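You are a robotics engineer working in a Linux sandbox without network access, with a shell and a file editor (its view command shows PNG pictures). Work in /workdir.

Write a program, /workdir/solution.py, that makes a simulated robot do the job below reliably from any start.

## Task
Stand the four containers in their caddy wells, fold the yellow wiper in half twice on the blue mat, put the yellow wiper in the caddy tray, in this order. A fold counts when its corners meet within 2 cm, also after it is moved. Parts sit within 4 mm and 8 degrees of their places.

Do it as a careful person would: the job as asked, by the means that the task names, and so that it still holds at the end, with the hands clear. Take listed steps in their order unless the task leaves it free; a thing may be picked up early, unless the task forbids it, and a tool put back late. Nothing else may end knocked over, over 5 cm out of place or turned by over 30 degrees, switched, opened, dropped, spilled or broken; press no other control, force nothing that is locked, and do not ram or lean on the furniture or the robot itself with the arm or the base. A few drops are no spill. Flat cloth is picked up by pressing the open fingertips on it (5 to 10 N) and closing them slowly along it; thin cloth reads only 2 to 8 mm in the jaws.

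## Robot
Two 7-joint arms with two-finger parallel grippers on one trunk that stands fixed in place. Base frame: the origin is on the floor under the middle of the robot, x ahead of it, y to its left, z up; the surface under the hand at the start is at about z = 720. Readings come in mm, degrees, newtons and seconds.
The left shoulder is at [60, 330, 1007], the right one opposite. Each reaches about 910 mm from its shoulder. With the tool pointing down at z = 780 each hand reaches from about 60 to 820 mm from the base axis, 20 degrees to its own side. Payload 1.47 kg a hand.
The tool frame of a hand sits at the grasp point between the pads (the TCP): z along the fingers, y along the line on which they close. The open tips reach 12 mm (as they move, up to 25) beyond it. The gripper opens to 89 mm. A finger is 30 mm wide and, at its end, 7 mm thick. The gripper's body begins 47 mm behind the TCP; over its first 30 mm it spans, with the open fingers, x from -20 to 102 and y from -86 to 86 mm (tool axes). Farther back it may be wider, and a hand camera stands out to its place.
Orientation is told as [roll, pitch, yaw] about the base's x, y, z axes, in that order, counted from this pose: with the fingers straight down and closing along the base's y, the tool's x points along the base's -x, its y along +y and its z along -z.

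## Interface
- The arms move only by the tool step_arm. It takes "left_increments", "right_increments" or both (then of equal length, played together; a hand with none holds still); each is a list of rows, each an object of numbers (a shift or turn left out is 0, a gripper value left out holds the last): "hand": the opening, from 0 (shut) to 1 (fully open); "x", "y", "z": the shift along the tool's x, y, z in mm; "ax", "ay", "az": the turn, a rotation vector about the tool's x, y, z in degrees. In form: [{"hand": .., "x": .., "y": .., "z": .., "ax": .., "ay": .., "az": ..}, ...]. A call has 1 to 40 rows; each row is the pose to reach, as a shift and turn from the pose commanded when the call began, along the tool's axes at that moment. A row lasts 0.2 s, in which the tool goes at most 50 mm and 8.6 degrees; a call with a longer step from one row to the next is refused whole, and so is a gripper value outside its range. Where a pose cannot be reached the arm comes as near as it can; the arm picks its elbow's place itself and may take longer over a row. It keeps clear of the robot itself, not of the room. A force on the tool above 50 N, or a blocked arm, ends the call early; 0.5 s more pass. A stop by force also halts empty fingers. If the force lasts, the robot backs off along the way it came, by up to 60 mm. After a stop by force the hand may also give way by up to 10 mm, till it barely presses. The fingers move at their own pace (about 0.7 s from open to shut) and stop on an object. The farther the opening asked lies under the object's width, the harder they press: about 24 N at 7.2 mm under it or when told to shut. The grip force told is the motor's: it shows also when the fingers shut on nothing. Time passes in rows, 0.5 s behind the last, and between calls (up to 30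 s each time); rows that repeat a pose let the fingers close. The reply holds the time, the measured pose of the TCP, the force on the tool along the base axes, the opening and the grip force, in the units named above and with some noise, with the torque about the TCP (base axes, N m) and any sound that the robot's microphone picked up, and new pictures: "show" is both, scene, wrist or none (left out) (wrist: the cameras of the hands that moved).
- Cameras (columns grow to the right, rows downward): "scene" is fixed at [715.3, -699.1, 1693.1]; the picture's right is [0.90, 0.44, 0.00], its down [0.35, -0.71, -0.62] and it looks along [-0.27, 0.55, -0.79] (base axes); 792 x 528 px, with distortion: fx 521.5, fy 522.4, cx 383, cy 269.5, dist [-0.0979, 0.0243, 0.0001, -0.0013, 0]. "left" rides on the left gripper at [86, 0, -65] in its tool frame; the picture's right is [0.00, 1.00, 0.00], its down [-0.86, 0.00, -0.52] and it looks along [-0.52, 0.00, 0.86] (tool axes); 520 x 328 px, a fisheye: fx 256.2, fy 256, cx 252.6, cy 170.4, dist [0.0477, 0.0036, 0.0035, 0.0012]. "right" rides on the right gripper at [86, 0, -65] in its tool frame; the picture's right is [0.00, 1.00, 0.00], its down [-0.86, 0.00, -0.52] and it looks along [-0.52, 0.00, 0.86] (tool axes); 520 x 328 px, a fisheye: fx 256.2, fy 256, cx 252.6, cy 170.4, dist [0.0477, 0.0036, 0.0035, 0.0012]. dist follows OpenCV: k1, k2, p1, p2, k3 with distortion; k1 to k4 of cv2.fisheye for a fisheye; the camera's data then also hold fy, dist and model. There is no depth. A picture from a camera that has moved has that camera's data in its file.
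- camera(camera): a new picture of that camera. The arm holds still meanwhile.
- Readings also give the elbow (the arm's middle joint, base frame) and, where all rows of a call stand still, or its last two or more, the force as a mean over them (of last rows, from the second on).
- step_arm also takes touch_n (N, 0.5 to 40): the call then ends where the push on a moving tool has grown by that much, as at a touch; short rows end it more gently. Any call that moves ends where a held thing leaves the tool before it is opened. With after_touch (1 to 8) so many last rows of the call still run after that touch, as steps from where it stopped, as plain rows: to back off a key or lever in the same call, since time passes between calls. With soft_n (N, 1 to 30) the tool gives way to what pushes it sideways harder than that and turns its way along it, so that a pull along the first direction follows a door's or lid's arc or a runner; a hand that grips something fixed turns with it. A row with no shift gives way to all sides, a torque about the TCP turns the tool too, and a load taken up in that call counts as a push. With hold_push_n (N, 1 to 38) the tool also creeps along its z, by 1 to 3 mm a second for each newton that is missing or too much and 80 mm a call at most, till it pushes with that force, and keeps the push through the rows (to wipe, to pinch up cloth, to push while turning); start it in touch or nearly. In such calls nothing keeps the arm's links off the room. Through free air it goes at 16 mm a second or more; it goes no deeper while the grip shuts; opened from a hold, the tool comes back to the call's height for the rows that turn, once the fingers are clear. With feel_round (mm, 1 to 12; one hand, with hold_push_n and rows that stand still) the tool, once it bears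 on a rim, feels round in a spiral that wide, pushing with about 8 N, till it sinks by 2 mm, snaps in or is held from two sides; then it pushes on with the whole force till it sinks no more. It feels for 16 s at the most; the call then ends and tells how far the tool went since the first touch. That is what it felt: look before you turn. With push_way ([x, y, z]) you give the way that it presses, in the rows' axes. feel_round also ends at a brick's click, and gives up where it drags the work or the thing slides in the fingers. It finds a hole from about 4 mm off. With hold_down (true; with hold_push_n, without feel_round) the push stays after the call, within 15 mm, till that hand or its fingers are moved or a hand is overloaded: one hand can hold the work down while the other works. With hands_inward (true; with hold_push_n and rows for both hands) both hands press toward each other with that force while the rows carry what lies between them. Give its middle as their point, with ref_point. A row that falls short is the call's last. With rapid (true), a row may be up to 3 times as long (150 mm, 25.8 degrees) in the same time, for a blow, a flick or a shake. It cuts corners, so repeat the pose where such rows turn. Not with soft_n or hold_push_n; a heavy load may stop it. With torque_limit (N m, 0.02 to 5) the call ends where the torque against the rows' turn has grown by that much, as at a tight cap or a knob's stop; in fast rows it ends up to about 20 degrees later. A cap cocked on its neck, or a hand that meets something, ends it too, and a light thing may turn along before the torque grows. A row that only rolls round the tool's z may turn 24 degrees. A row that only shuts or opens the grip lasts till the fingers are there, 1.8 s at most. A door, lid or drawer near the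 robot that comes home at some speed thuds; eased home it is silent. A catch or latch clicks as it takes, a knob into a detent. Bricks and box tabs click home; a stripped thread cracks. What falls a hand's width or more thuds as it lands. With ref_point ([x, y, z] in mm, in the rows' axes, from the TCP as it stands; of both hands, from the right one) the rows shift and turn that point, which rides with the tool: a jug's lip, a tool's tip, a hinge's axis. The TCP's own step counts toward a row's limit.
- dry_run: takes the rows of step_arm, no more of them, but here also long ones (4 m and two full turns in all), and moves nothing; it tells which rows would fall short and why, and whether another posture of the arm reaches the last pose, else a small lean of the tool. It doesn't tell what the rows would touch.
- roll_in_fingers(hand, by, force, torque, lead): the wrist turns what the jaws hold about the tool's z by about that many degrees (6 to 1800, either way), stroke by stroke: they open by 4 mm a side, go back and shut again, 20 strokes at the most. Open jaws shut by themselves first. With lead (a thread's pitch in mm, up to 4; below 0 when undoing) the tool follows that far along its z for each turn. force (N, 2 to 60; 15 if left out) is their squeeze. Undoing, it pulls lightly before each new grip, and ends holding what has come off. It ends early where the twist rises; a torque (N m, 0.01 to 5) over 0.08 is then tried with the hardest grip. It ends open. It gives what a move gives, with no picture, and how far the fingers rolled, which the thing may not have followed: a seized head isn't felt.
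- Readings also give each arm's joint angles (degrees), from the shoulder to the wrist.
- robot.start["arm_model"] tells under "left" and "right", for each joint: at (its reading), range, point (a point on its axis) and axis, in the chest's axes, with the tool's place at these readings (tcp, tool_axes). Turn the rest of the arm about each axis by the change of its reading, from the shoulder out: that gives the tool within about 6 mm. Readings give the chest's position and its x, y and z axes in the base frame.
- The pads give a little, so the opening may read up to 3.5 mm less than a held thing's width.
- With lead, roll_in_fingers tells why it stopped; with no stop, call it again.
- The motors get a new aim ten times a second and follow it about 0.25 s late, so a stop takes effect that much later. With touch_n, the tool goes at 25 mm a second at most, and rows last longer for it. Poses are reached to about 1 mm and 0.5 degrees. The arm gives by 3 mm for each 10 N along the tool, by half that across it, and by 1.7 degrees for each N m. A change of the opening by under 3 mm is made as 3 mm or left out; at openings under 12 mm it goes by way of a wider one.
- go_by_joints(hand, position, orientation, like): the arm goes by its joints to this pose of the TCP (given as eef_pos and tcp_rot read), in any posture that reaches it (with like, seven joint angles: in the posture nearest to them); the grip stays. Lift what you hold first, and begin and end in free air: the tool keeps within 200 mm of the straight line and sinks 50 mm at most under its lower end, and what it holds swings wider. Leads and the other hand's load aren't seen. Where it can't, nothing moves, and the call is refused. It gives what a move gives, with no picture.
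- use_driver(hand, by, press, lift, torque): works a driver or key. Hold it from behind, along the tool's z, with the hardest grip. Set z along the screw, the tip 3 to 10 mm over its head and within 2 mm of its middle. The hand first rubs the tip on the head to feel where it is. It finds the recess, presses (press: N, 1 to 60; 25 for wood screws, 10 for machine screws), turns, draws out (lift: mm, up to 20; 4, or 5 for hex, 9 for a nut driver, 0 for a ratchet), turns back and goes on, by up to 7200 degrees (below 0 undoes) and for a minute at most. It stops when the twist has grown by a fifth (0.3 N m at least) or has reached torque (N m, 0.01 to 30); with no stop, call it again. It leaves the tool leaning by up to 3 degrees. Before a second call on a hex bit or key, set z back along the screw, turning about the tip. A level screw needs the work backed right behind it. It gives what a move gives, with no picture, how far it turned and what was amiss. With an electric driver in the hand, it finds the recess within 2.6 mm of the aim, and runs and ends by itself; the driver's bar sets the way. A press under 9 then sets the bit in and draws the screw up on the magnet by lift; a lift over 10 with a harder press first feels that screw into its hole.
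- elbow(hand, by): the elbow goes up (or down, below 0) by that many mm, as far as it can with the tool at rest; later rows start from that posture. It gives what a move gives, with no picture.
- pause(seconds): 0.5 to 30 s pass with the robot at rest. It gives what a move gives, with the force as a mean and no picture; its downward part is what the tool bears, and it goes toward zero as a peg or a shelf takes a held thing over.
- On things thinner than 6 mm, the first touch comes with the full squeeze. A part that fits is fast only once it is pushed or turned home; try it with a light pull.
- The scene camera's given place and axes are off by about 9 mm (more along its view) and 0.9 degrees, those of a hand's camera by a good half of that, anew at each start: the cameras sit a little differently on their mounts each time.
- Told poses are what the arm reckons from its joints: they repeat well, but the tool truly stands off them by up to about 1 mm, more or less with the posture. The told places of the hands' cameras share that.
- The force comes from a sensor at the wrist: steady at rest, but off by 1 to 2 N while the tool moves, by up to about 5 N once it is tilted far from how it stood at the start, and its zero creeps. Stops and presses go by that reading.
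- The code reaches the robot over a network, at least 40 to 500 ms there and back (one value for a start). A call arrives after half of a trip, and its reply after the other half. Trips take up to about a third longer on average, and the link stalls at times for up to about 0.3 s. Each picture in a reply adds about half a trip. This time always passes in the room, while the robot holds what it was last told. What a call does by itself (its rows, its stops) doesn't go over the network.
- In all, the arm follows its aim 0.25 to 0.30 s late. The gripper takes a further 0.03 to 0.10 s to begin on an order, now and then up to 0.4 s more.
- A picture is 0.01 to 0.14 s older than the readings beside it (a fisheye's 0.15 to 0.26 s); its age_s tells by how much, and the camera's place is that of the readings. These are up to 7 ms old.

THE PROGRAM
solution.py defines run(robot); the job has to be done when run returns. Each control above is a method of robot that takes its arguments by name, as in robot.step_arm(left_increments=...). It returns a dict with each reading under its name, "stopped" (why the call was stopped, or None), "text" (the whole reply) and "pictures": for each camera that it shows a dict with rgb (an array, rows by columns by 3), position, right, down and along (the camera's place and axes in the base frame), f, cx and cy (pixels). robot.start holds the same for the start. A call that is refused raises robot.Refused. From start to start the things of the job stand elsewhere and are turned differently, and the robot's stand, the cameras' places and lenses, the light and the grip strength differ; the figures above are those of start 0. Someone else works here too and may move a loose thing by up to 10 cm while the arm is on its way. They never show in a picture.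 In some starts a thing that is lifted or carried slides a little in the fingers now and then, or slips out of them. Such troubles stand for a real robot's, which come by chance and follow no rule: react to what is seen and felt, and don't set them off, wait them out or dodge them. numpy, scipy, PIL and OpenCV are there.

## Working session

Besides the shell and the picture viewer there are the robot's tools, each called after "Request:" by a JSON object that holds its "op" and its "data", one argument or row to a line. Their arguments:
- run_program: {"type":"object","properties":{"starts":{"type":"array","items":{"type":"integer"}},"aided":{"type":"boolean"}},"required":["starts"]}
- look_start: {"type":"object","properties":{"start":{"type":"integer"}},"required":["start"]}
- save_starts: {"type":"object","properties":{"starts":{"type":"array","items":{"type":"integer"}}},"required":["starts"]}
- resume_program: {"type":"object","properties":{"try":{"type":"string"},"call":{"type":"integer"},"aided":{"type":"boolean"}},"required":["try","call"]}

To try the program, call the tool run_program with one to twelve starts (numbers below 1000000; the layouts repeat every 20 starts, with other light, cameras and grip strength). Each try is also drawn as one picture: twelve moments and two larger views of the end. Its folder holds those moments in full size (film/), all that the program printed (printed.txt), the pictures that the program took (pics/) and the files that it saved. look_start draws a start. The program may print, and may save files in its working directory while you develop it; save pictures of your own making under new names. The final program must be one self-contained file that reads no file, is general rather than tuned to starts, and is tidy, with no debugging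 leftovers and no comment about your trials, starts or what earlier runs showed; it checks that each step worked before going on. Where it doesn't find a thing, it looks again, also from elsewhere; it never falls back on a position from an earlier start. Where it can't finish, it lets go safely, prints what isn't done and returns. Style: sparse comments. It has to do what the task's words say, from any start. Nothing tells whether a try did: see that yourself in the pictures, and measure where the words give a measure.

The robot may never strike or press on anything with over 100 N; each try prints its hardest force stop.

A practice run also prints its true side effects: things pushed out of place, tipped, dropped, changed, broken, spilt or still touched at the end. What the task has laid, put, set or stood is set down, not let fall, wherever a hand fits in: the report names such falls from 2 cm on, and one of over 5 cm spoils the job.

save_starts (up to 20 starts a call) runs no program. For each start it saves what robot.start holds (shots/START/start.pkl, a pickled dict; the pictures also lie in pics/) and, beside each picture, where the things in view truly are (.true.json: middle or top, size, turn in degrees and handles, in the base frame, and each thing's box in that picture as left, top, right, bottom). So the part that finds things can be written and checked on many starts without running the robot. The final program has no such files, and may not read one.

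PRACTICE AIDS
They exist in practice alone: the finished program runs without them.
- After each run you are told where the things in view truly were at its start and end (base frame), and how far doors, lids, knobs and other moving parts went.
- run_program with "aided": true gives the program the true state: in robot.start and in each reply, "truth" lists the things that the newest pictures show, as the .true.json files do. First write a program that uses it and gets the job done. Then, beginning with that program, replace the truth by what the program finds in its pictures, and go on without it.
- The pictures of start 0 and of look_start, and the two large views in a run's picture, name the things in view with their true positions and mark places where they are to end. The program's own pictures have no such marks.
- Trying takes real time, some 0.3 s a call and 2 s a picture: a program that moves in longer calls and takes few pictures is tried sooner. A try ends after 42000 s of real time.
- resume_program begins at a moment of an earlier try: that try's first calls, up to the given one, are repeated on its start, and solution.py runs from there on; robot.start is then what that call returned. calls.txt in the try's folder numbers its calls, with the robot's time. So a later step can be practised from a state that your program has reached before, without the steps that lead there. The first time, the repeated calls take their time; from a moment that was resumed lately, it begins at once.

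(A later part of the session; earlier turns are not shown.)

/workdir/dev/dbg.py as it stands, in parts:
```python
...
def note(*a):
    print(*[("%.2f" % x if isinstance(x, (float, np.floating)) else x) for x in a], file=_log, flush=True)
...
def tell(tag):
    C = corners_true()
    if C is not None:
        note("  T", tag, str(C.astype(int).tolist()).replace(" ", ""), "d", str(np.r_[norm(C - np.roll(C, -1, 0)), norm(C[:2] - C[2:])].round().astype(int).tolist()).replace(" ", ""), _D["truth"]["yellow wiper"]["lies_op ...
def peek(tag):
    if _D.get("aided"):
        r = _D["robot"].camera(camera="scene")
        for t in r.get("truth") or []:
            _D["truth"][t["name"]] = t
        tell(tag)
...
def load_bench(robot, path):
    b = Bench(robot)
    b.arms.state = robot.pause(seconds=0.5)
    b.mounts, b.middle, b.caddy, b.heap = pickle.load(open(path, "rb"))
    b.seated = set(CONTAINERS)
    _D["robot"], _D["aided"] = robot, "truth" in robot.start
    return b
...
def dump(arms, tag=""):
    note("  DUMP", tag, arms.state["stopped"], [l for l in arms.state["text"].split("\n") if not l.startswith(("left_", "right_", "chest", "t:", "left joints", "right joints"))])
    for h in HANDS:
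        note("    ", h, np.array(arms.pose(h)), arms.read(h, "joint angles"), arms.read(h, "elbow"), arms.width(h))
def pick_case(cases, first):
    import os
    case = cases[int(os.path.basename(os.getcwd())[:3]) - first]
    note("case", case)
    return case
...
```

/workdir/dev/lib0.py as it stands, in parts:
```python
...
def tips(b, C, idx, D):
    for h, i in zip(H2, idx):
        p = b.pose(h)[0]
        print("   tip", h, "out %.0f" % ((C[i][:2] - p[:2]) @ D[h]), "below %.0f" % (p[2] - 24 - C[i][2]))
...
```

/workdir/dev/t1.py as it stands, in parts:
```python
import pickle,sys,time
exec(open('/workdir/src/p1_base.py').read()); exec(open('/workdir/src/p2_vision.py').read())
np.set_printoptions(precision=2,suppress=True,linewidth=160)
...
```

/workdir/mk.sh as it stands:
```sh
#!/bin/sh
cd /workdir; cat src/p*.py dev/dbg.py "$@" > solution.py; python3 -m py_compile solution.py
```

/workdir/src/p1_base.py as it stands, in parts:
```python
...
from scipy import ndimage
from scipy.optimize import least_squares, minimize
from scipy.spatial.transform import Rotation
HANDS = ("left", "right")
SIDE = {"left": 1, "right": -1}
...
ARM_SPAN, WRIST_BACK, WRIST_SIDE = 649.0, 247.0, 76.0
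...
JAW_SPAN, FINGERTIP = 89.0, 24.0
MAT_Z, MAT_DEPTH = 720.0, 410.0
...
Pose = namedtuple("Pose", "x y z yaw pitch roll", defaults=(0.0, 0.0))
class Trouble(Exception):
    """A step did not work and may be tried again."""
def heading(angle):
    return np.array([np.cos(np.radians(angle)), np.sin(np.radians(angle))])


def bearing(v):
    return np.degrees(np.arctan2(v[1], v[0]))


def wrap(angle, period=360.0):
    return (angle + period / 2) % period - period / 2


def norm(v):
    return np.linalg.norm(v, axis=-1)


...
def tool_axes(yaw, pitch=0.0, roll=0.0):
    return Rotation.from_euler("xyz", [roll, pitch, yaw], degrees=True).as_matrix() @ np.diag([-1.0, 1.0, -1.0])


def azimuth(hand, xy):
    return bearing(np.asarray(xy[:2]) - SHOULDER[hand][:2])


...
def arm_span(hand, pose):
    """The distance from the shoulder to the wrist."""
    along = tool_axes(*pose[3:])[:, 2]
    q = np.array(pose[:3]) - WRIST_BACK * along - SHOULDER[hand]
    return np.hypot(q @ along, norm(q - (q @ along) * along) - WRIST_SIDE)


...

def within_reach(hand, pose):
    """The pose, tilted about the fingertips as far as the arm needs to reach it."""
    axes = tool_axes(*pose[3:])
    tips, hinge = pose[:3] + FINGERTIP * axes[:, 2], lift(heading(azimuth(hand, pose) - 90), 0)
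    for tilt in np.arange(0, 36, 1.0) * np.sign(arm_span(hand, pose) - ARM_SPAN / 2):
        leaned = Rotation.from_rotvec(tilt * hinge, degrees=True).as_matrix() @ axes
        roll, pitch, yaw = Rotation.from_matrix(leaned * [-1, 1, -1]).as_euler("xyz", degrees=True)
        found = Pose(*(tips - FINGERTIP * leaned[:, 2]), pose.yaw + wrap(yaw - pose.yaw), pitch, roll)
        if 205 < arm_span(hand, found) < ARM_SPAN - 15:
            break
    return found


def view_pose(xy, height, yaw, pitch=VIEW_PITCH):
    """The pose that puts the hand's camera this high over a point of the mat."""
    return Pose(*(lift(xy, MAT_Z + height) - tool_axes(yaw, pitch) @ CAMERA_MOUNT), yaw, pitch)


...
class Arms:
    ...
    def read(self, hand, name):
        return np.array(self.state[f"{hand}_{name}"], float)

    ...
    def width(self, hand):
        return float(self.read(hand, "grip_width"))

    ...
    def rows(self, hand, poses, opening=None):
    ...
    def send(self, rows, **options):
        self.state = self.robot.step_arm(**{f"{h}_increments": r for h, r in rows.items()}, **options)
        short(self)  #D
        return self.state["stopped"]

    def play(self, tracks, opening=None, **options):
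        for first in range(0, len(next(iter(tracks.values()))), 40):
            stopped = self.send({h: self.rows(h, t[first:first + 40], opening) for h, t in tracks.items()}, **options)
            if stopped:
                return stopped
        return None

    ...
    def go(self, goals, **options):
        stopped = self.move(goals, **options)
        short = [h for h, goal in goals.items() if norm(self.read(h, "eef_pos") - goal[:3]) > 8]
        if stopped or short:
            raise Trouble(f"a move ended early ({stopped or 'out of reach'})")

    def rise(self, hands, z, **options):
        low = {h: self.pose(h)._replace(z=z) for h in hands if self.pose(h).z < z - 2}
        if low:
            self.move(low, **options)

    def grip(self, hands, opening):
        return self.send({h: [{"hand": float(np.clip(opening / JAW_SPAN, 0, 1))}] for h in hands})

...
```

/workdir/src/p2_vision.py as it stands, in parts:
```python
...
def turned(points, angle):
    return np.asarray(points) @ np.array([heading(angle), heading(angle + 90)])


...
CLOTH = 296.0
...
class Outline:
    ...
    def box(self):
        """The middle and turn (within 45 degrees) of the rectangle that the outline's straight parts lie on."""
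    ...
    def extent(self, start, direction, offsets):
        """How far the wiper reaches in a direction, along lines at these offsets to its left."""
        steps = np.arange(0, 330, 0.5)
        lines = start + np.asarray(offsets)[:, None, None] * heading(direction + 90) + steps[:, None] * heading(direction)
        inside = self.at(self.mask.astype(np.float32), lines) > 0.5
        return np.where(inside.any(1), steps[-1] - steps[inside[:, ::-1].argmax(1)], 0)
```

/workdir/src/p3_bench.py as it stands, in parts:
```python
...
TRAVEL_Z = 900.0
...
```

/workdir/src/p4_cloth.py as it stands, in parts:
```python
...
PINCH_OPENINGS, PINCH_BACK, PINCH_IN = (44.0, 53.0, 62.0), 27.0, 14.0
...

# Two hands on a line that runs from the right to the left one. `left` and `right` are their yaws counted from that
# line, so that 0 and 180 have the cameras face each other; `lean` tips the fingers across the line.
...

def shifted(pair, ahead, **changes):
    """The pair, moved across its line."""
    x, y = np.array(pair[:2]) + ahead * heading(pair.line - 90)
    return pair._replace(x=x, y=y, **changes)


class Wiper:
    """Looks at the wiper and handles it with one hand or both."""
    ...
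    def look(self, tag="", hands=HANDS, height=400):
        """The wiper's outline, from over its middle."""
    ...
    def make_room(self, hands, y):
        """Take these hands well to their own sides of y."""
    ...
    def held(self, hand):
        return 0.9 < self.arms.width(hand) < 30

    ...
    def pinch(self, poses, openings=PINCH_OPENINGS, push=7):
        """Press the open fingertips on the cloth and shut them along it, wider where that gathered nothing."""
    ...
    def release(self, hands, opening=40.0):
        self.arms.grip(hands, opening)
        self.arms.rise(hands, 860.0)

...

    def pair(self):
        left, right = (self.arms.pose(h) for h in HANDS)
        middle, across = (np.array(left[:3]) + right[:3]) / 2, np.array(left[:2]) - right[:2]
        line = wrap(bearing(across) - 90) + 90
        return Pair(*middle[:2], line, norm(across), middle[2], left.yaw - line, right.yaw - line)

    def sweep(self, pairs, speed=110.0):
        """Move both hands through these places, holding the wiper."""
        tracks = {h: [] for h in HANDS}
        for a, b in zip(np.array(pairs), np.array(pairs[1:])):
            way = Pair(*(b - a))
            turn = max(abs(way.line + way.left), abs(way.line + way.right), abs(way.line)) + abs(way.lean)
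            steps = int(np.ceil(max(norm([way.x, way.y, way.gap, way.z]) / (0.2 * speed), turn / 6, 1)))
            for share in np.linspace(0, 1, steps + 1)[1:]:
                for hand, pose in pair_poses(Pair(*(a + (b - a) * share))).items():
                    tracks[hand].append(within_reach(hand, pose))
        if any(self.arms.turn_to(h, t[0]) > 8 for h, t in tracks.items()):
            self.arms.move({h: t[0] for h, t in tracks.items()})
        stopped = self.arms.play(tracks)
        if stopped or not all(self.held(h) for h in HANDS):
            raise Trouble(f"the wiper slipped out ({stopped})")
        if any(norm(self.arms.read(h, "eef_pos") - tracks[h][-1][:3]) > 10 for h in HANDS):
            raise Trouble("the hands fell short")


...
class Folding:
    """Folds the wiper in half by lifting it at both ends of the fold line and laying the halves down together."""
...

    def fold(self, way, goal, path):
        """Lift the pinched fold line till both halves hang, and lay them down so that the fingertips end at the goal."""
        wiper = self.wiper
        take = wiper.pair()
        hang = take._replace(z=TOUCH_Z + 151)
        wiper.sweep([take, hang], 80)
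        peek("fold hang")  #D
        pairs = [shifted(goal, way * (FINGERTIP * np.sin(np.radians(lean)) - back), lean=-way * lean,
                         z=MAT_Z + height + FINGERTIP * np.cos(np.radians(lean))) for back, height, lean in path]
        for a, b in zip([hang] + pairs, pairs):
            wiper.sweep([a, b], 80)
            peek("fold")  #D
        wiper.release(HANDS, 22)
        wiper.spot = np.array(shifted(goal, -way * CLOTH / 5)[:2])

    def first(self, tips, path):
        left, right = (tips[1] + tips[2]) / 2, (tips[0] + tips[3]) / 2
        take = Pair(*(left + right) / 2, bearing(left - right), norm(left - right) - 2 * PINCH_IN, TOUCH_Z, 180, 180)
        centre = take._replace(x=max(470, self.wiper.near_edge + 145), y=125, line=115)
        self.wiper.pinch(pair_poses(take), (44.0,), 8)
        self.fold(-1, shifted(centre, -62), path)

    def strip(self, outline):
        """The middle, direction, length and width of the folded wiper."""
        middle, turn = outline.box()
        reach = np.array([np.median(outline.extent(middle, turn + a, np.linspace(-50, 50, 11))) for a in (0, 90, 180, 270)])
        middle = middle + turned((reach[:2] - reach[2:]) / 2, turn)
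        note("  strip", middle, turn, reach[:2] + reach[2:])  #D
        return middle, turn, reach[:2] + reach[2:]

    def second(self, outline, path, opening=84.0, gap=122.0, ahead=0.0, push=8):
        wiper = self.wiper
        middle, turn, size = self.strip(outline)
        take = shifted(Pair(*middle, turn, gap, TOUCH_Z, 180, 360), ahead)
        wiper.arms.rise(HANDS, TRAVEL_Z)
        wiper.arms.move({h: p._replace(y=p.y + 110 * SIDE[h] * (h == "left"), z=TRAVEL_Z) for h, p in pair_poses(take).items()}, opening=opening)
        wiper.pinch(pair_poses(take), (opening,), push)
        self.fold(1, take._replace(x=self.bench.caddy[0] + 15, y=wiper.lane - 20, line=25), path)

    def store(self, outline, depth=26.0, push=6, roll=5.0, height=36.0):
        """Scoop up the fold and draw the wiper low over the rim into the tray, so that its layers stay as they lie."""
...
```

```bash
cd /workdir && cat src/p3_bench.py
```

```text
# ---------------------------------------------------------------- the bench

TRAVEL_Z = 900.0
CONTAINER_TRIES = 9


def hand_boxes(opening, load=None):
    """The hand and its load as boxes in the tool frame (lower and upper corners, y mirrored)."""
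    gap = opening / 2
    boxes = [[(-15, gap, -12), (15, gap + 12, 25)], [(-17, gap, -47), (17, gap + 34, -12)],
             [(-20, 0, -150), (20, 86, -47)], [(20, 0, -110), (102, 35, -47)], [(-55, 0, -260), (50, 50, -58)]]
    if load:
        boxes.append([(-0.85 * load.radius, 0, -20), (0.85 * load.radius, load.radius, load.grasp)])
    return np.array(boxes, float)


def container_points(container, foot, axis=UP):
    """Points all over a container."""
    side = unit(np.cross(axis, [0.0, 1.0, 0.0] if axis[2] > 0.5 else UP))
    ring = heading(np.arange(0, 360, 36)).T @ np.array([side, np.cross(axis, side)])
    body = 90 if container is RINSE else container.height
    rings = [(h, container.radius) for h in np.linspace(10, body, 5)] + [(container.height, 2.0), container.lid[:2]]
    return np.concatenate([foot + h * axis + r * ring for h, r in rings])


class Bench:
    """What is known of the work place, and the looks that tell it."""

    def __init__(self, robot):
        self.robot = robot
        self.arms = Arms(robot)
        self.mounts = {h: np.zeros(6) for h in HANDS}
        self.middle = None
        self.caddy = None
        self.standing = {}
        self.lying = {}
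        self.seated = set()
        self.heap = np.zeros((0, 2))

    def look(self, hand):
        reply = self.robot.camera(camera=hand)
        keep(hand, reply, self.mounts[hand])  #D
        return View(reply["pictures"][hand], self.mounts[hand])

    def look_from(self, poses):
        self.arms.rise(poses, TRAVEL_Z)
        self.arms.move(poses, rest=2, opening=JAW_SPAN, speed=240)
        return {hand: self.look(hand) for hand in poses}

    def well(self, container):
        return self.caddy[:2] + turned(container.well, self.caddy[2])

    def survey(self, shift):
        """Calibrate the hand cameras and find the mat, the caddy and the things on the mat."""
        self.arms.park(HANDS)
        middle = 470 + shift
        for _ in range(2):
            over = middle
            first = self.look_from({h: view_pose([over + 50, 320 * SIDE[h]], 380, 180) for h in HANDS})
            middle = find_mat(first.values())
            if abs(middle - over) < 55:
                break
        caddy, share = find_caddy(first["right"], [middle - 40, -320], (120, 220))
        if share < 0.4:
            raise Trouble("the caddy was not found")
        views = {h: [first[h]] for h in HANDS}
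        for yaw in (90, 270):
            side = heading(yaw)
            seen = self.look_from({"left": view_pose([middle - 20, 300] - 40 * side, 340, yaw),
                                   "right": view_pose(caddy[:2] + [70, 0] - 25 * side, 260, yaw, 15)})
            for hand in HANDS:
                views[hand].append(seen[hand])
        self.mounts, self.middle, self.caddy = calibrate(views, middle, caddy)
        note("survey", self.mounts, self.middle, self.caddy)  #D
        self.note_containers(views["left"] + views["right"][:1], CONTAINERS, [self.middle, 250], (215, 450))
        self.note_heap([views["left"][0], views["right"][0]])

    def note_containers(self, views, containers, centre, half, least=0.6):
        found = []
        for container in containers:
            spot, fit = find_upright(views, container, centre, half)
            note("  see", container.name, spot, round(fit, 2), off(container, spot))  #D
            if fit > least:
                self.standing[container] = spot
                self.lying.pop(container, None)
                found.append(container)
        return found

    def note_lying(self, view, container, centre, half, least=0.75):
        middle, angle, fit = find_lying([view], container, centre, half)
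        note("  lying?", container.name, middle, angle, round(fit, 2), off(container, middle))  #D
        if fit > least:
            self.lying[container] = middle, angle
        return fit > least

    def note_heap(self, views):
        grid = plane_grid([self.middle, 0], (230, 450), 12.0)
        covered = sum(v.sample(colour_maps(v)["yellow"], lift(grid, MAT_Z + 15)) for v in views) > 0.6
        self.heap = grid[ndimage.binary_opening(covered, np.ones((2, 2)))]

    def obstacles(self, but=None):
        """Points on everything that stands on the mat."""
        found = [lift(self.heap, MAT_Z + 53), caddy_rims(self.caddy)[0]]
        found += [container_points(c, lift(spot, MAT_Z)) for c, spot in self.standing.items() if c is not but]
        found += [container_points(c, lift(self.well(c), CADDY_FLOOR)) for c in self.seated if c is not but]
        for container, (middle, angle) in self.lying.items():
            if container is not but:
                foot = lift(middle - heading(angle) * container.height / 2, self.ground(middle) + container.radius)
                found.append(container_points(container, foot, lift(heading(angle), 0)))
        return np.concatenate(found)

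    def in_tray(self, spot, margin=0.0):
        return np.all(np.abs(turned(spot - self.caddy[:2], -self.caddy[2])) < TRAY_HALF - margin, -1)

    def ground(self, spot):
        return CADDY_FLOOR if self.in_tray(spot) else MAT_Z

    def clearance(self, poses, opening, obstacles, load=None):
        """The gap that the hand keeps at each pose; a gap along the tool counts threefold."""
        poses = np.array(poses, float)
        axes = Rotation.from_euler("xyz", poses[:, :2:-1], degrees=True).as_matrix() * [-1, 1, -1]
        near = obstacles[norm(obstacles[:, None, :2] - poses[::4, :2]).min(1) < 260]
        local = (near - poses[:, None, :3]) @ axes
        local[..., 1] = np.abs(local[..., 1])
        least = np.full(len(poses), 100.0)
        for low, high in hand_boxes(opening, load):
            least = np.minimum(least, norm((local - np.clip(local, low, high)) * [1, 1, 3]).min(1, initial=100))
            corners = np.array(list(itertools.product((low[0], high[0]), (-high[1], high[1]), (low[2], high[2]))))
            corners = corners @ axes.transpose(0, 2, 1) + poses[:, None, :3]
            least = np.minimum(least, (self.far_limit(corners[..., 2]) - corners[..., 0]).min(1))
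        return least

    def far_limit(self, z):
        """What stands behind the mat leans away from it."""
        return self.middle + MAT_DEPTH / 2 + 8 + 0.33 * (z - MAT_Z)

    def on_mat(self, spot, margin):
        return np.abs(spot[..., 0] - self.middle) < MAT_DEPTH / 2 - margin


class Containers:
    """Stands the containers in their wells; what only the left hand reaches is first set down for the right."""

    def __init__(self, bench):
        self.bench, self.arms = bench, bench.arms
        self.gripped = None
        self.tries = dict.fromkeys(CONTAINERS, 0)
        self.lost = {c for c in CONTAINERS if c not in bench.standing}

    @staticmethod
    def opening(container):
        return min(2 * container.radius + 24, JAW_SPAN)

    def best_grasp(self, hand, container, spot, prefer):
        """The pose and clearance of the best grasp at a spot, or None where the hand does not reach."""
        poses = [Pose(*spot, MAT_Z + container.grasp, yaw) for yaw in np.arange(0, 360, 10.0)]
        poses = [p for p in poses if reachable(hand, p, turn=140) and reachable(hand, p._replace(z=TRAVEL_Z))]
        if not poses:
            return None
        gaps = self.bench.clearance(poses, self.opening(container), self.bench.obstacles(container))
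        best = np.argmax(np.minimum(gaps, 22) - 0.02 * np.abs(wrap(np.array([p.yaw for p in poses]) - prefer)))
        return poses[best], gaps[best]

    def choose_hand(self, container):
        """The right hand where it has a good grasp, else the hand with the better one."""
        spot = self.bench.standing[container]
        grasps = {h: self.best_grasp(h, container, spot, 270 if h == "right" else 180) for h in HANDS}
        options = [(min(g[1], 10) + (h == "right"), h) for h, g in grasps.items() if g]
        return max(options, default=(-100, "left"))

    def view_of(self, spot, yaw):
        """A view from beside a spot, by a hand that gets there."""
        options = [(h, view_pose(spot - 80 * heading(a), 330, a)) for a in (yaw, 180, 240, 120) for h in HANDS]
        hand, pose = max(options, key=lambda o: min(reach_margin(*o), 30, 150 - abs(wrist_turn(*o))) + 5 * (o[1].yaw == yaw)
                         + SIDE[o[0]] * spot[1] / 1000)
        self.arms.park([h for h in HANDS if h != hand])
        return self.bench.look_from({hand: within_reach(hand, pose)})[hand]

    def search(self, container):
        """Look for a container from more and more places, and from nearer by at whatever resembles it."""
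        bench = self.bench
        last = bench.standing.pop(container, bench.lying.pop(container, [(0, 300)])[0])
        places = itertools.product(sorted((300, 60, -300, 500, -150), key=lambda y: abs(y - last[1])), (180, 250, 110))
        for y, yaw in sorted(places, key=lambda place: (place[1] // 70 + 1 + self.tries[container] // 2) % 3):
            centre = np.array([bench.middle - 40, y])
            view = self.view_of(centre, yaw)
            if self.is_seated(view, container):
                bench.seated.add(container)
                return
            spot, fit = max(find_upright([view], container, [bench.middle + 30, y], (250, 400)),
                            find_lying([view], container, [bench.middle + 30, y], (240, 330))[::2], key=lambda f: f[1])
            if fit > 0.5:
                view = self.view_of(spot, 235 if yaw == 180 else 180)
                upright = find_upright([view], container, spot, 110)[1]
                if (bench.note_lying(view, container, spot, 110, max(0.75, upright + 0.1))
                        or bench.note_containers([view], [container], spot, 110)):
                    return
        raise Trouble(f"the {container.name} was not found")

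    def is_seated(self, view, container):
        well = self.bench.well(container)
        spot, fit = find_upright([view], container._replace(bands=container.bands[1:]), well, 12, CADDY_FLOOR)
        note("  seated?", container.name, spot - well, round(fit, 2))  #D
        return fit > 0.6 and norm(spot - well) < 9

    def aim(self, hand, container):
        """Bring the open hand over the container, looking again on the way; gives the grasp."""
        bench, arms = self.bench, self.arms
        arms.park([h for h in HANDS if h != hand])
        arms.rise([hand], TRAVEL_Z)
        for _ in range(4):
            known = bench.standing[container]
            prefer = (270 if hand == "right" else 180) + (0, -60, 40, -110)[self.tries[container] % 4]
            plan = self.best_grasp(hand, container, known, prefer)
            if not plan:
                break
            grasp = plan[0]
            arms.rise([hand], TRAVEL_Z)
            arms.go({hand: grasp._replace(z=TRAVEL_Z)}, opening=JAW_SPAN, rest=2, speed=240)
            view = bench.look(hand)
            for other, spot in list(bench.standing.items()):
                if other is not container and norm(spot - known) < 220:
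                    bench.note_containers([view], [other], spot, 110, least=0.85)
            spot, fit = find_upright([view], container, known, 120)
            note("  over", container.name, spot, round(fit, 2), off(container, spot))  #D
            if fit < (0.35 if norm(spot - known) < 8 else 0.6):
                break
            bench.standing[container] = spot
            if norm(spot - known) > 12:
                continue
            grasp = grasp._replace(x=spot[0], y=spot[1])
            gap = bench.clearance([grasp], self.opening(container), bench.obstacles(container))[0]
            if gap < min(4, plan[1] - 3):
                continue
            arms.go({hand: grasp._replace(z=MAT_Z + container.height + 30)}, opening=self.opening(container), rest=2)
            near = bench.look(hand)
            spot, fit = find_upright([near], container, grasp[:2], 16)
            note("  near", container.name, spot, round(fit, 2), off(container, spot), "yaw", grasp.yaw, "gap", gap)  #D
            if norm(spot - grasp[:2]) < (8 if fit > 0.6 else 4) and fit > 0.35:
                bench.standing[container] = spot
                return grasp._replace(x=spot[0], y=spot[1])
        raise Trouble(f"the {container.name} is not where it was seen")

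    def holds(self, hand, container):
        return abs(self.arms.width(hand) - 2 * container.radius + 2) < 4.5

    def bands(self, hand, container):
        """The colours down the near side of the held container, 1 mm apart."""
        position, axes = self.arms.frame(hand)
        ring = container.radius * heading(np.arange(-30, 31, 10)).T
        depths = np.arange(container.height) + container.grasp - container.height
        view = self.bench.look(hand)
        return np.log(view.sample(view.rgb, position + np.array([lift(ring, d) for d in depths]) @ axes.T).mean(1) + 15)

    def sag(self, hand, container):
        """How far the container has slid down in the fingers since they took it."""
        now, count = self.bands(hand, container), container.height - 50
        changes = [now[shift:shift + count] - self.gripped[:count] for shift in range(46)]
        sag = np.argmin([np.abs(change - change.mean(0)).mean() for change in changes])
        note("  sag", sag)  #D
        return sag

    def pick(self, hand, container):
        grasp = self.aim(hand, container)
        self.arms.go({hand: grasp._replace(z=self.arms.pose(hand).z)})
        if self.arms.move({hand: grasp}, speed=25, touch_n=5):
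            raise Trouble(f"the hand met something over the {container.name}")
        self.arms.grip([hand], 2 * container.radius - 9)
        note("  grip", hand, self.arms.width(hand), self.arms.read(hand, "gripper_force"), self.arms.read(hand, "force"))  #D
        if not self.holds(hand, container):
            raise Trouble(f"the {container.name} is not in the fingers")
        self.gripped = self.bands(hand, container)

    def route(self, hand, container, goal, heights):
        """The lowest and shortest clear way to a pose over the goal, as poses to pass."""
        start, obstacles = self.arms.pose(hand), self.bench.obstacles(container)
        yaws = np.array([start.yaw, azimuth(hand, goal) + 180 + wrist_turn(hand, goal)])
        ends = np.array([start[:2], goal[:2]])
        vias = plane_grid([self.bench.middle, ends[:, 1].mean()], (180, 300), 30.0).reshape(-1, 2)
        vias = np.vstack([ends.mean(0), vias[np.argsort(norm(vias - ends[0]) + norm(vias - ends[1]))[:120]]])
        share = np.linspace(0, 1, 16)[:, None]
        for foot in heights:
            z = foot + container.grasp
            tight = self.bench.clearance([Pose(*p, z, yaw) for p, yaw in zip(ends, yaws)], 2 * container.radius,
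                                         obstacles, container).min()
            for via, turn in itertools.product(vias, (0.5, 1, 0)):
                corners = np.array([Pose(*ends[0], z, yaws[0]), Pose(*via, z, yaws[0] + turn * (yaws[1] - yaws[0])),
                                    Pose(*ends[1], z, yaws[1])])
                poses = np.vstack([a + (b - a) * share for a, b in zip(corners, corners[1:])])
                if (reachable(hand, Pose(*corners[1])) and self.bench.clearance(
                        poses, 2 * container.radius, obstacles, container).min() > np.clip(tight - 2, 3, 14)):
                    return [Pose(*c) for c in corners]
        raise Trouble(f"there is no clear way for the {container.name}")

    def carry(self, hand, container, goal, heights):
        way = self.route(hand, container, goal, heights)
        note("  route", np.round(way).tolist())  #D
        for pose, speed in zip(way, (80, 160, 160)):
            self.arms.go({hand: pose}, speed=speed)
            self.bench.standing[container] = np.array(pose[:2])
            if not self.holds(hand, container) or pose is way[0] and self.sag(hand, container) > 12:
                raise Trouble(f"the {container.name} slipped")

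    def free_spot(self, hand, container):
        """A clear place on the mat, near the hand, where the right hand can take the container."""
        bench, here = self.bench, np.array(self.arms.pose(hand)[:2])
        obstacles = bench.obstacles(container)
        spots = plane_grid([bench.middle, 0], (165, 330), 15.0).reshape(-1, 2)
        room = norm(spots[:, None] - obstacles[:, :2]).min(1) - container.radius
        room[bench.in_tray(spots)] = 0
        cost = norm(spots - here) + 0.5 * spots[:, 1] + 8 * np.maximum(70 - room, 0)
        for k in np.argsort(cost):
            taken = self.best_grasp("right", container, spots[k], 270) if room[k] > 20 else None
            if taken and taken[1] > 15 and reach_margin("right", taken[0]._replace(z=TRAVEL_Z)) > 30:
                put = self.best_grasp(hand, container, spots[k], self.arms.pose(hand).yaw)
                if put and put[1] > 15:
                    return put[0]
        raise Trouble("there is no free place on the mat")

    def let_go(self, hand, container):
        self.arms.grip([hand], self.opening(container) - 8)
        self.arms.rise([hand], TRAVEL_Z, speed=150)

    def set_down(self, hand, container):
        goal = self.free_spot(hand, container)
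        self.carry(hand, container, goal, MAT_Z + np.array([18, 62, 160]))
        if self.arms.pose(hand).z > goal.z + 50:
            self.arms.move({hand: goal._replace(z=goal.z + 45)}, speed=100)
        touched = self.arms.feel_down(hand, goal.z - 8, 3)
        note("  set", touched, self.arms.pose(hand).z - goal.z, self.arms.read(hand, "force"))  #D
        self.let_go(hand, container)

    def seat_pose(self, container):
        bench = self.bench
        poses = [Pose(*bench.well(container), CADDY_FLOOR + container.grasp, bench.caddy[2] + yaw) for yaw in (270, 90)]
        gaps = bench.clearance(poses, self.opening(container) - 8, bench.obstacles(container))
        return poses[int(gaps[0] < min(gaps[1], 8))]

    def check_caddy(self, view):
        caddy, share = fit_caddy([view], self.bench.caddy)
        note("  caddy", caddy - self.bench.caddy, share)  #D
        if share < 0.25:
            caddy, share = find_caddy(view, self.bench.caddy[:2], 110)
        moved = share >= 0.3 and norm(caddy[:2] - self.bench.caddy[:2]) + 2.5 * abs(caddy[2] - self.bench.caddy[2]) > 2
        if moved:
            self.bench.caddy = caddy
        return moved

    def insert(self, container):
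        """Lower the held container into its well; tells whether it went down to the floor."""
        arms = self.arms
        for _ in range(3):
            seat = self.seat_pose(container)
            self.carry("right", container, seat, WELL_TOP + np.array([28, 130]))
            arms.go({"right": seat._replace(z=seat.z + 55)}, speed=100, rest=2)
            if not self.check_caddy(self.bench.look("right")):
                break
        arms.feel_down("right", seat.z + 36, 3, 25)
        arms.move({"right": seat._replace(z=arms.pose("right").z)})
        touched = arms.move({"right": seat._replace(z=seat.z - 5)}, speed=14, touch_n=4)
        note("  down", bool(touched), np.array(arms.pose("right")) - seat, arms.read("right", "force"))  #D
        for radius in (4, 8, None):
            if not self.holds("right", container):
                raise Trouble(f"the {container.name} slipped")
            short = arms.pose("right").z - seat.z
            if short < 14 or short - self.sag("right", container) < 14:
                return True
            if radius:
                arms.send({"right": [{"z": 0.0}] * 2}, hold_push_n=8, feel_round=radius)
                note("  feel", np.array(arms.pose("right")) - seat, arms.state["text"][-300:])  #D
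        return False

    def raising(self, container, middle, angle):
        """Poses that take a lying container with a slanted hand, turn it upright and set it down."""
        ground = self.bench.ground(middle)
        length = min(0.57 * container.height, 62) + 31 - container.radius
        take = Pose(*(middle + heading(angle) * (length - container.height / 2)), ground + 31, angle, 45)
        high = take._replace(z=ground + length + 30)
        return [take, high, high._replace(pitch=0), high._replace(pitch=-45), take._replace(z=ground + length, pitch=-45)]

    def can_raise(self, hand, container, middle, angle):
        bench, poses = self.bench, self.raising(container, middle, angle)
        return (not bench.in_tray(middle, -60) and bench.on_mat(np.array(poses[0][:2]), 45)
                and all(reachable(hand, p, 30, 125) for p in poses + [poses[0]._replace(z=TRAVEL_Z)])
                and bench.clearance(poses, JAW_SPAN, bench.obstacles(container)).min() > 15)

    def look_at_lying(self, container):
        """The hand that reaches the lying container, and its grasp from above after a look from there."""
        bench = self.bench
        for _ in range(3):
            middle, angle = bench.lying[container]
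            options = [(h, Pose(*middle, bench.ground(middle) + 28, angle + turn)) for h in HANDS for turn in (0, 180)]
            options = [o for o in options if reachable(*o) and reachable(o[0], o[1]._replace(z=TRAVEL_Z))]
            if not options:
                break
            gaps = bench.clearance([p for _, p in options], self.opening(container), bench.obstacles(container))
            hand, grasp = options[np.argmax(np.minimum(gaps, 15) + 0.02 * np.array([reach_margin(*o) for o in options]))]
            self.arms.park([h for h in HANDS if h != hand])
            view = bench.look_from({hand: grasp._replace(z=TRAVEL_Z)})[hand]
            if not bench.note_lying(view, container, middle, 120):
                break
            seen, heads = bench.lying[container]
            if norm(seen - middle) < 15 and abs(wrap(heads - angle)) < 15:
                return hand, Pose(*seen, grasp.z, grasp.yaw + wrap(heads - angle))
        raise Trouble(f"the {container.name} cannot be taken where it lies")

    def take_lying(self, hand, container, grasp):
        self.arms.go({hand: grasp._replace(z=TRAVEL_Z)}, opening=self.opening(container))
        self.arms.go({hand: grasp._replace(z=grasp.z + 70)}, speed=120)
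        self.arms.feel_down(hand, grasp.z, 5, 25)
        self.arms.grip([hand], 2 * container.radius - 9)
        if not self.holds(hand, container):
            raise Trouble(f"the {container.name} is not in the fingers")

    def lay_for_raising(self, hand, container, grasp):
        """Move a lying container to where a slanted hand has room for it."""
        bench = self.bench
        middle, angle = bench.lying[container]
        spots = plane_grid([bench.middle, 0], (150, 510), 30.0).reshape(-1, 2)
        spots = spots[norm(spots[:, None] - bench.obstacles(container)[:, :2]).min(1) > 95]
        for spot, heads in itertools.product(spots[np.argsort(norm(spots - middle))], (90, 270, 135, 225, 180)):
            goal = Pose(*spot, MAT_Z + 28, grasp.yaw + heads - angle)
            if reachable(hand, goal._replace(z=TRAVEL_Z), 25) and self.can_raise(hand, container, spot, heads):
                break
        else:
            raise Trouble(f"there is no room to stand the {container.name} up")
        self.take_lying(hand, container, grasp)
        for pose in (self.arms.pose(hand)._replace(z=TRAVEL_Z), goal._replace(z=TRAVEL_Z), goal._replace(z=goal.z + 25)):
            self.arms.go({hand: pose}, speed=130)
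        self.arms.feel_down(hand, goal.z - 3, 3)
        self.let_go(hand, container)
        bench.lying[container] = spot, heads

    def stand_up(self, container):
        bench, arms = self.bench, self.arms
        for _ in range(3):
            hand, grasp = self.look_at_lying(container)
            hands = [h for h in (hand, *HANDS) if self.can_raise(h, container, *bench.lying[container])]
            if hands:
                break
            self.lay_for_raising(hand, container, grasp)
        else:
            raise Trouble(f"the {container.name} cannot be stood up")
        hand = hands[0]
        take, *turn, put = self.raising(container, *bench.lying[container])
        arms.park([h for h in HANDS if h != hand])
        self.take_lying(hand, container, take)
        for pose in turn:
            arms.go({hand: pose}, speed=80)
        arms.feel_down(hand, put.z - 10, 3)
        arms.grip([hand], self.opening(container))
        arms.move({hand: Pose(*(put[:2] - 60 * heading(put.yaw)), put.z + 60, *put[3:])}, speed=80)
        arms.park([hand])
        del bench.lying[container]
        bench.standing[container] = put[:2] + (31 - container.radius) * heading(put.yaw)

    def stand(self, container):
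        bench = self.bench
        if self.choose_hand(container)[1] == "left":
            self.pick("left", container)
            self.set_down("left", container)
        self.pick("right", container)
        if not self.insert(container):
            self.set_down("right", container)
            raise Trouble(f"the {container.name} did not go into its well")
        self.let_go("right", container)
        bench.standing.pop(container)
        bench.seated.add(container)

    def confirm(self):
        """Look at the wells, from a second side too where a container does not show."""
        bench = self.bench
        doubtful = set(bench.seated)
        for spot, yaw in (((0, 10), 270), ((20, -40), 90), ((190, 0), 180)):
            if doubtful:
                pose = view_pose(bench.caddy[:2] + turned(spot, bench.caddy[2]), 370, yaw, 15)
                view = bench.look_from({"right": pose})["right"]
                self.check_caddy(view)
                doubtful = {c for c in doubtful if not self.is_seated(view, c)}
        bench.seated -= doubtful

    def empty_hands(self):
        """Set down what a hand still holds, where it is, and come clear."""
        arms = self.arms
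        for hand in HANDS:
            if arms.width(hand) > 15 and arms.read(hand, "gripper_force") > 5:
                arms.feel_down(hand, MAT_Z + 28, 3, 25)
            arms.grip([hand], min(arms.width(hand) + 18, JAW_SPAN))
        arms.rise(HANDS, TRAVEL_Z, speed=100)

    def run(self):
        bench, tries = self.bench, self.tries
        while True:
            left = [c for c in CONTAINERS if c not in bench.seated and tries[c] < CONTAINER_TRIES]
            if not left:
                self.confirm()
                self.lost = {c for c in CONTAINERS if c not in bench.seated and tries[c] < CONTAINER_TRIES}
                if not self.lost:
                    return
                continue
            container = left[0]
            try:
                for container in left:
                    if container in self.lost:
                        self.search(container)
                        self.lost.remove(container)
                    if container in bench.lying:
                        self.stand_up(container)
                left = [c for c in left if c in bench.standing]
                if left:
                    container = max(left, key=lambda c: min(self.choose_hand(c)[0], 6) - tries[c] // 3)
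                    note("STAND", container.name, self.arms.state["t"])  #D
                    self.stand(container)
                    tries[container] += 1
            except Trouble as trouble:
                note("TROUBLE", str(trouble)[:90], np.array(self.arms.pose("left")), np.array(self.arms.pose("right")), self.arms.state["t"])  #D
                tries[container] += 1
                self.lost.add(container)
                self.empty_hands()
```

```bash
cd /workdir && cat dev/m7.py dev/cm.py dev/vm.py; ls runs | tail -5; cat runs/082*/log.txt; nproc
```

```text
CASES = [dict(kind="z", s=6, adv=11), dict(kind="z", s=11, adv=11), dict(kind="z", s=6, adv=18)]
def tipped(tips, yaw, lean=0., toward=0.):
    axes = Rotation.from_rotvec(lean * lift(heading(toward + 90), 0), degrees=True).as_matrix() @ tool_axes(yaw)
    roll, pitch, y = Rotation.from_matrix(axes * [-1, 1, -1]).as_euler("xyz", degrees=True)
    return Pose(*(np.array(tips) - 24 * axes[:, 2]), yaw + wrap(y - yaw), pitch, roll)
def nip(w, corners, s, adv):
    arms = w.arms
    o = 2 * (s + 15) + 8.
    pose = lambda h, d, z: Pose(*(corners[h][0] - d * heading(corners[h][1])), z, corners[h][2])
    arms.rise(corners, 880.)
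    for z, speed in ((880., 240), (775., 200), (750., 80)):
        arms.go({h: pose(h, s, z) for h in corners}, opening=o, speed=speed)
    ws = np.r_[[o] * 4, np.linspace(o, 14, 6)[1:], 0]; ds = s + adv * np.r_[[0] * 4, np.linspace(0, 1, 6)[1:], 1]
    arms.send({h: [dict(r, hand=float(x / 89)) for r, x in zip(arms.rows(h, [pose(h, d, arms.pose(h).z) for d in ds]), ws)] for h in corners}, hold_push_n=3)
    peek("nip " + str([(arms.width(h), np.round(arms.pose(h)[:3]).tolist()) for h in corners]))
def run(robot):
    case = pick_case(CASES, 71)
    b = load_bench(robot, "/workdir/runs/022_start4/bench.pkl"); arms = b.arms
    w = Wiper(b); f = Folding(w); w.spot = np.array([475., 98.])
    def go(poses, speed=80):
        arms.go({h: within_reach(h, p) for h, p in poses.items()}, speed=speed)
    try:
        o = w.look("once")
        mid, turn, size = f.strip(o)
        T = np.array([c.tip for c in o.corners()])
        at = lambda a: T[np.argmax(T @ heading(turn + a))]
        src = {h: at(45 * SIDE[h]) for h in HANDS}; dst = {h: at(135 * SIDE[h]) for h in HANDS}
        out = {h: turn + 45 * SIDE[h] for h in HANDS}
        note(src, dst)
        nip(w, {h: (src[h], out[h], out[h] + 180) for h in HANDS}, case["s"], case["adv"])
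        D = case["s"] + case["adv"]
        if case["kind"] == "over":
            for s, hh in ((0.1, 45), (0.5, 115), (0.85, 55), (1.0, 12), (1.0, 7)):
                go({h: tipped(lift(src[h] + s * (dst[h] - src[h]) - 6 * heading(out[h] + SIDE[h] * case["th"] * s), 720 + hh), out[h] + 180 + SIDE[h] * case["th"] * s, case["lean"] * s, turn + 180) for h in HANDS})
        else:
            u = heading(turn)
            for ahead, hh in ((-20, 60), (-100, 200), (-30, 310), (0, 305), (-30, 265), (-80, 255), (-190, 150)):
                go({h: tipped(lift(src[h] + ahead * u - D * heading(out[h]), 720 + hh), out[h] + 180) for h in HANDS})
                if hh == 305: peek("z")
            peek("half")
            shift = corners_true()[:2, :2].mean(0) - src["left"]
            for ahead, hh in ((-70, 95), (0, 14), (0, 5)):
                go({h: tipped(lift(src[h] + shift + ahead * u - D * heading(out[h]), 720 + hh), out[h] + 180) for h in HANDS})
        peek("down")
        w.release(HANDS, 24)
        w.look("twice")
    except Exception as t:
        note("TROUBLE", repr(t)); dump(b.arms)
import sys,glob,cv2,numpy as np
# cm.py size pattern [pattern..] : one row of cloth top views per run folder
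S=int(sys.argv[1]); rows=[]
for pat in sys.argv[2:]:
    pat,_,sl=pat.partition('@')
    for d in sorted(glob.glob('/workdir/runs/'+pat+('' if 'start' in pat else '_*'))):
        f=sorted(glob.glob(d+'/c*.png'))
        if sl: f=eval('f['+sl+']')
        ims=[cv2.resize(cv2.imread(x),(S,S),interpolation=cv2.INTER_AREA) for x in f]
        n=1560//S
        for i in range(0,len(ims),n):
            r=np.hstack((ims[i:i+n]+[ims[0]*0]*n)[:n]); cv2.putText(r,d.split('start')[-1],(3,S-5),0,.5,(255,0,255),2); rows.append(r)
im=np.vstack(rows); w=np.flatnonzero(im.any((0,2))).max()+1
cv2.imwrite('/workdir/dev/m.png',im[:,:w])
import sys,glob,pickle,cv2,numpy as np
# vm.py run:n,n run:n ...
ims=[]
for a in sys.argv[1:]:
    r,ns=a.split(':')
    run=sorted(glob.glob('/workdir/runs/'+r+('' if 'start' in r else '_*')))[0]
    for n in ns.split(','):
        f=glob.glob(run+'/v%03d_*.pkl'%int(n))
        if not f: continue
        f=f[0]
        im=cv2.resize(pickle.load(open(f,'rb'))[0]['rgb'][...,::-1],(390,246),interpolation=cv2.INTER_AREA)
        cv2.putText(im,r+' '+f.split('/')[-1][:-4],(3,14),0,.5,(0,0,255),1); ims.append(im)
c=min(4,len(ims))
while len(ims)%c: ims.append(ims[0]*0)
cv2.imwrite('/workdir/dev/m.png',np.vstack([np.hstack(ims[i:i+c]) for i in range(0,len(ims),c)]))
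078_start4
079_start4
080_start4
081_start4
082_start4
case {'h': 50, 'inset': 18, 'o': 30, 'z': 749.5, 'kw': {'hold_push_n': 2}}
  pinch 52.00 {'right': (3.5, 24.1, 746.7)}
  T tent [[330,103,721],[334,107,724],[601,171,722],[600,168,721]] d [6,275,3,278,279,273] 0.42
  T clamped 4.3 [[336,115,721],[344,122,724],[592,176,722],[591,173,721]] d [11,254,3,262,263,252] 0.40
  T hang [[445,163,745],[427,140,771],[478,171,749],[471,165,746]] d [39,64,10,26,34,56] 0.10
2
```

```bash
cd /workdir && cp src/p4_cloth.py dev/p4_old.py && python3 - <<'E'
import re
s=open('src/p1_base.py').read()
s=s.replace("from scipy.optimize import least_squares, minimize","from scipy.optimize import least_squares")
old=s[s.index("def within_reach"):s.index("def view_pose")]
new='''def fingertips(pose):
    return pose[:3] + FINGERTIP * tool_axes(*pose[3:])[:, 2]


def tilted(pose, tilt):
    """The pose, tilted about the fingertips so that they point this way (degrees along x and y)."""
    axes = Rotation.from_rotvec([tilt[1], -tilt[0], 0], degrees=True).as_matrix() @ tool_axes(*pose[3:])
    roll, pitch, yaw = Rotation.from_matrix(axes * [-1, 1, -1]).as_euler("xyz", degrees=True)
    return Pose(*(fingertips(pose) - FINGERTIP * axes[:, 2]), pose.yaw + wrap(yaw - pose.yaw), pitch, roll)


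def over_mat(xy, height, yaw):
    """The upright pose that has the fingertips this high over the mat."""
    return Pose(xy[0], xy[1], MAT_Z + FINGERTIP + height, yaw)


def within_reach(hand, pose):
    """The pose, tilted as far as the arm needs to reach it."""
    for tilt in np.arange(0, 36, 1.0) * np.sign(arm_span(hand, pose) - ARM_SPAN / 2):
        found = tilted(pose, tilt * heading(azimuth(hand, pose)))
        if 205 < arm_span(hand, found) < ARM_SPAN - 15:
            break
    return found


'''
s=s.replace(old,new)
open('src/p1_base.py','w').write(s)

s=open('src/p4_cloth.py').read()
old=s[s.index("# Two hands on a line"):s.index("def shifted")]
new='''# The fingertips of both hands, on a line that runs from the right to the left one. `left` and `right` are the yaws
# counted from that line, so that 0 and 180 have the cameras face each other; `lean` tips the fingers across the line
# and `splay` toward each other.
Pair = namedtuple("Pair", "x y line gap height left right lean splay", defaults=(0.0, 0.0))


def pair_poses(pair):
    poses = {}
    for hand in HANDS:
        out = SIDE[hand] * heading(pair.line)
        upright = over_mat(pair[:2] + pair.gap / 2 * out, pair.height, pair.line + getattr(pair, hand))
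        poses[hand] = tilted(upright, pair.lean * heading(pair.line - 90) - pair.splay * out)
    return poses


'''
s=s.replace(old,new)
old=s[s.index("    def pair(self):"):s.index("        if any(self.arms.turn_to")]
new='''    def pair(self):
        left, right = (self.arms.pose(h) for h in HANDS)
        middle, across = (fingertips(left) + fingertips(right)) / 2, (fingertips(left) - fingertips(right))[:2]
        line = wrap(bearing(across) - 90) + 90
        return Pair(*middle[:2], line, norm(across), middle[2] - MAT_Z, left.yaw - line, right.yaw - line)

    def sweep(self, pairs, speed=110.0):
        """Move both hands through these places, holding the wiper."""
        tracks = {h: [] for h in HANDS}
        for a, b in zip(np.array(pairs), np.array(pairs[1:])):
            way = Pair(*(b - a))
            turn = max(abs(way.line + way.left), abs(way.line + way.right), abs(way.line)) + norm(way[-2:])
            steps = int(np.ceil(max(norm([way.x, way.y, way.gap, way.height]) / (0.2 * speed), turn / 6, 1)))
            for share in np.linspace(0, 1, steps + 1)[1:]:
                for hand, pose in pair_poses(Pair(*(a + (b - a) * share))).items():
                    tracks[hand].append(within_reach(hand, pose))
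'''
s=s.replace(old,new)
old=s[s.index("    def fold(self, way, goal, path):"):]
new='''    def fold(self, way, goal, path):
        """Lift the pinched fold line till both halves hang, and lay them down so that the fingertips end at the goal."""
        wiper = self.wiper
        take = wiper.pair()
        hang = take._replace(height=160, gap=goal.gap, splay=goal.splay)
        wiper.sweep([take, hang], 80)
        peek("fold hang")  #D
        pairs = [shifted(goal, -way * back, height=height, lean=-way * lean) for back, height, lean in path]
        for a, b in zip([hang] + pairs, pairs):
            wiper.sweep([a, b], 80)
        peek("fold")  #D
        wiper.release(HANDS, 22)
        wiper.spot = np.array(shifted(goal, -way * CLOTH / 5)[:2])

    def first(self, tips, path):
        left, right = (tips[1] + tips[2]) / 2, (tips[0] + tips[3]) / 2
        take = Pair(*(left + right) / 2, bearing(left - right), norm(left - right) - 2 * PINCH_IN, 6, 180, 180)
        centre = take._replace(x=max(470, self.wiper.near_edge + 145), y=125, line=115)
        self.wiper.pinch(pair_poses(take), (44.0,), 8)
        self.fold(-1, shifted(centre, -62), path)

    def strip(self, outline):
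        """The middle, direction, length and width of the folded wiper."""
        middle, turn = outline.box()
        reach = np.array([np.median(outline.extent(middle, turn + a, np.linspace(-50, 50, 11))) for a in (0, 90, 180, 270)])
        middle = middle + turned((reach[:2] - reach[2:]) / 2, turn)
        note("  strip", middle, turn, reach[:2] + reach[2:])  #D
        return middle, turn, reach[:2] + reach[2:]

    def second(self, outline, path, way=-1, line=115, opening=52.0, clamp=30.0, inset=18, push=2, slack=0, tent=50):
        wiper, arms = self.wiper, self.arms
        middle, turn, size = self.strip(outline)
        across = heading(turn + 90)
        edge = middle + size[1] / 2 * across
        gap = size[1] - 17 - inset
        take = Pair(*(edge - (inset + gap / 2) * across), turn + 90, gap, 5.5, 180, 0)
        left, right = pair_poses(take).values()
        arms.rise(HANDS, TRAVEL_Z)
        arms.go({"left": over_mat(edge + 115 * across, 136, left.yaw), "right": right._replace(z=880.0)}, speed=240)
        wiper.pinch({"right": right}, (opening,), 8)
        for height in (tent / 2, tent):
            spot = edge - np.sqrt((size[1] - 12) ** 2 - height ** 2) * across
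            arms.go({"right": tilted(over_mat(spot, height, right.yaw), 0.15 * height * across)}, speed=60)
        arms.go({"left": left._replace(z=800.0)}, opening=clamp)
        arms.go({"left": left}, speed=50)
        ramp = [clamp] * 3 + list(np.arange(clamp - 6, 13, -6)) + [0.0]
        arms.send({"left": [{"hand": float(w / JAW_SPAN)} for w in ramp]}, **(dict(hold_push_n=push) if push else {}))
        arms.grip(["left"], 0)
        peek("clamped %.1f" % arms.width("left"))  #D
        take = take._replace(splay=4, gap=gap - slack)
        arms.go(pair_poses(take._replace(height=55)), speed=60)
        self.fold(way, shifted(take._replace(x=max(450, wiper.near_edge + 125), y=100, line=line), way * 70), path)

    def store(self, outline, crease, depth=30.0, push=5, roll=0.0, height=36.0, opening=46.0):
        """Take the wiper by its last fold and draw it low over the rim into the tray, so that its layers stay as they lie."""
        wiper, arms = self.wiper, self.arms
        middle, turn, size = self.strip(outline)
        quarter = round((crease - turn) / 90)
        heads = wrap(turn + 90 * quarter + 90) - 90
        edge = middle + size[quarter % 2] / 2 * heading(heads)
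        tray, turn = self.bench.caddy[:2], self.bench.caddy[2]
        openings = [opening] * 4 + list(np.arange(opening - 6, 13, -6)) + [0.0]
        poses = [tilted(over_mat(edge - (depth - max(w, 8) / 2) * heading(heads), 9, heads + 270), -roll * heading(heads))
                 for w in openings]
        wiper.make_room(["left"], middle[1])
        arms.rise(["right"], 880.0)
        for z, speed in ((880.0, 240), (775.0, 200), (poses[0].z, 80)):
            arms.go({"right": poses[0]._replace(z=z)}, opening=openings[0], speed=speed)
        self.bench.look("right")  #D
        arms.send({"right": [dict(row, hand=w / JAW_SPAN) for row, w in zip(arms.rows("right", poses), openings)]}, hold_push_n=push)
        self.bench.look("right"); tell("scoop %.1f" % arms.width("right"))  #D
        spot = fingertips(poses[-1])[:2] + 15 * heading(heads)
        arms.go({"right": tilted(over_mat(spot, height, heads + 270), -20 * heading(heads))}, speed=50)
        for goal in tray + turned([(-10, 210), (-10, -55)], turn):
            track = []
            for spot in np.linspace(spot, goal, int(norm(goal - spot) / 14) + 2)[1:]:
                heads += np.degrees(14 / 105 * np.sin(np.radians(bearing(goal - fingertips(arms.pose("right"))[:2]) - heads)))
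                track.append(tilted(over_mat(spot, height, heads + 270), -20 * heading(heads)))
            arms.play({"right": track})
            self.bench.look("right"); tell("store")  #D
            if not wiper.held("right"):
                raise Trouble("the wiper slipped out")
        arms.go({"right": tilted(over_mat(tray + turned((-10, -75), turn), 16, turn + 180), 25 * heading(turn + 90))}, speed=60)
        wiper.release(["right"], 22)
        wiper.spot = tray
'''
s=s.replace(old,new)
open('src/p4_cloth.py','w').write(s)
E
cat > dev/m3.py <<'E'
P2 = ((190, 135, 10), (165, 105, 20), (125, 95, 25), (0, 14, 25))
P = ((250, 135, 0), (220, 90, 10), (140, 80, 20), (0, 14, 25))
CASES = [(dict(path=P2), {}), (dict(path=P, way=1, line=70, push=0, clamp=34.), dict(depth=38.)), (dict(path=P, slack=-5), dict(depth=24.))]
def run(robot):
    case, st = pick_case(CASES, 83)
    b = load_bench(robot, "/workdir/runs/022_start4/bench.pkl")
    w = Wiper(b); f = Folding(w); w.spot = np.array([475., 98.])
    try:
        f.second(w.look("once"), **case)
        robot.pause(seconds=0.5)
        o = w.look("twice")
        f.store(o, case.get("line", 115) - 90 * case.get("way", -1), **st)
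        o = w.look("tray", ["right"]); f.strip(o)
    except Exception as t:
        import traceback; note("TROUBLE", traceback.format_exc()[-400:]); dump(b.arms)
E
./mk.sh dev/m3.py
```

```text
(no output)
```

Request:
{"op": "resume_program", "data": {
  "try": "050_start4",
  "call": 216,
  "aided": true
}}

```text
start 4: the program ran to its end; ended at 477 s after 51 calls; force stops 0; side effects: none; picture: runs/083_start4/film.png
truly, at the start (base frame, mm): rinse bottle middle [343.0, 574.0, 790.0], turned -36.0 degrees; swab canister middle [376.0, 434.0, 773.0], turned 156.0 degrees; duster can middle [426.0, 246.0, 782.0], turned -12.0 degrees; lens fluid vial middle [636.0, 189.0, 764.0], turned 6.0 degrees; yellow wiper middle [407.0, 59.0, 734.0], its own corners [[439.0, 111.0, 721.0], [511.0, 81.0, 739.0], [327.0, -43.0, 721.0], [357.0, 141.0, 721.0]], 33% lying open; blue mat top [480.0, 70.0, 720.0], turned -90.0 degrees; caddy tray top [420.0, -240.0, 724.0], turned -90.0 degrees; wipe-down caddy middle [456.0, -240.0, 737.0], turned -90.0 degrees; laser line leaflet middle [791.0, 50.0, 853.0], turned 90.0 degrees
truly, at the end (base frame, mm): rinse bottle middle [561.0, -158.0, 794.0], turned -37.0 degrees; swab canister middle [560.0, -335.0, 777.0], turned 156.0 degrees; duster can middle [561.0, -276.0, 786.0], turned -11.0 degrees; lens fluid vial middle [560.0, -220.0, 768.0], turned 7.0 degrees; yellow wiper middle [410.0, -253.0, 728.0], its own corners [[342.0, -176.0, 725.0], [334.0, -192.0, 725.0], [345.0, -178.0, 728.0], [350.0, -174.0, 725.0]], 27% lying open; blue mat top [480.0, 70.0, 720.0], turned -90.0 degrees; caddy tray top [420.0, -240.0, 724.0], turned -90.0 degrees; wipe-down caddy middle [456.0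, -240.0, 737.0], turned -90.0 degrees
```

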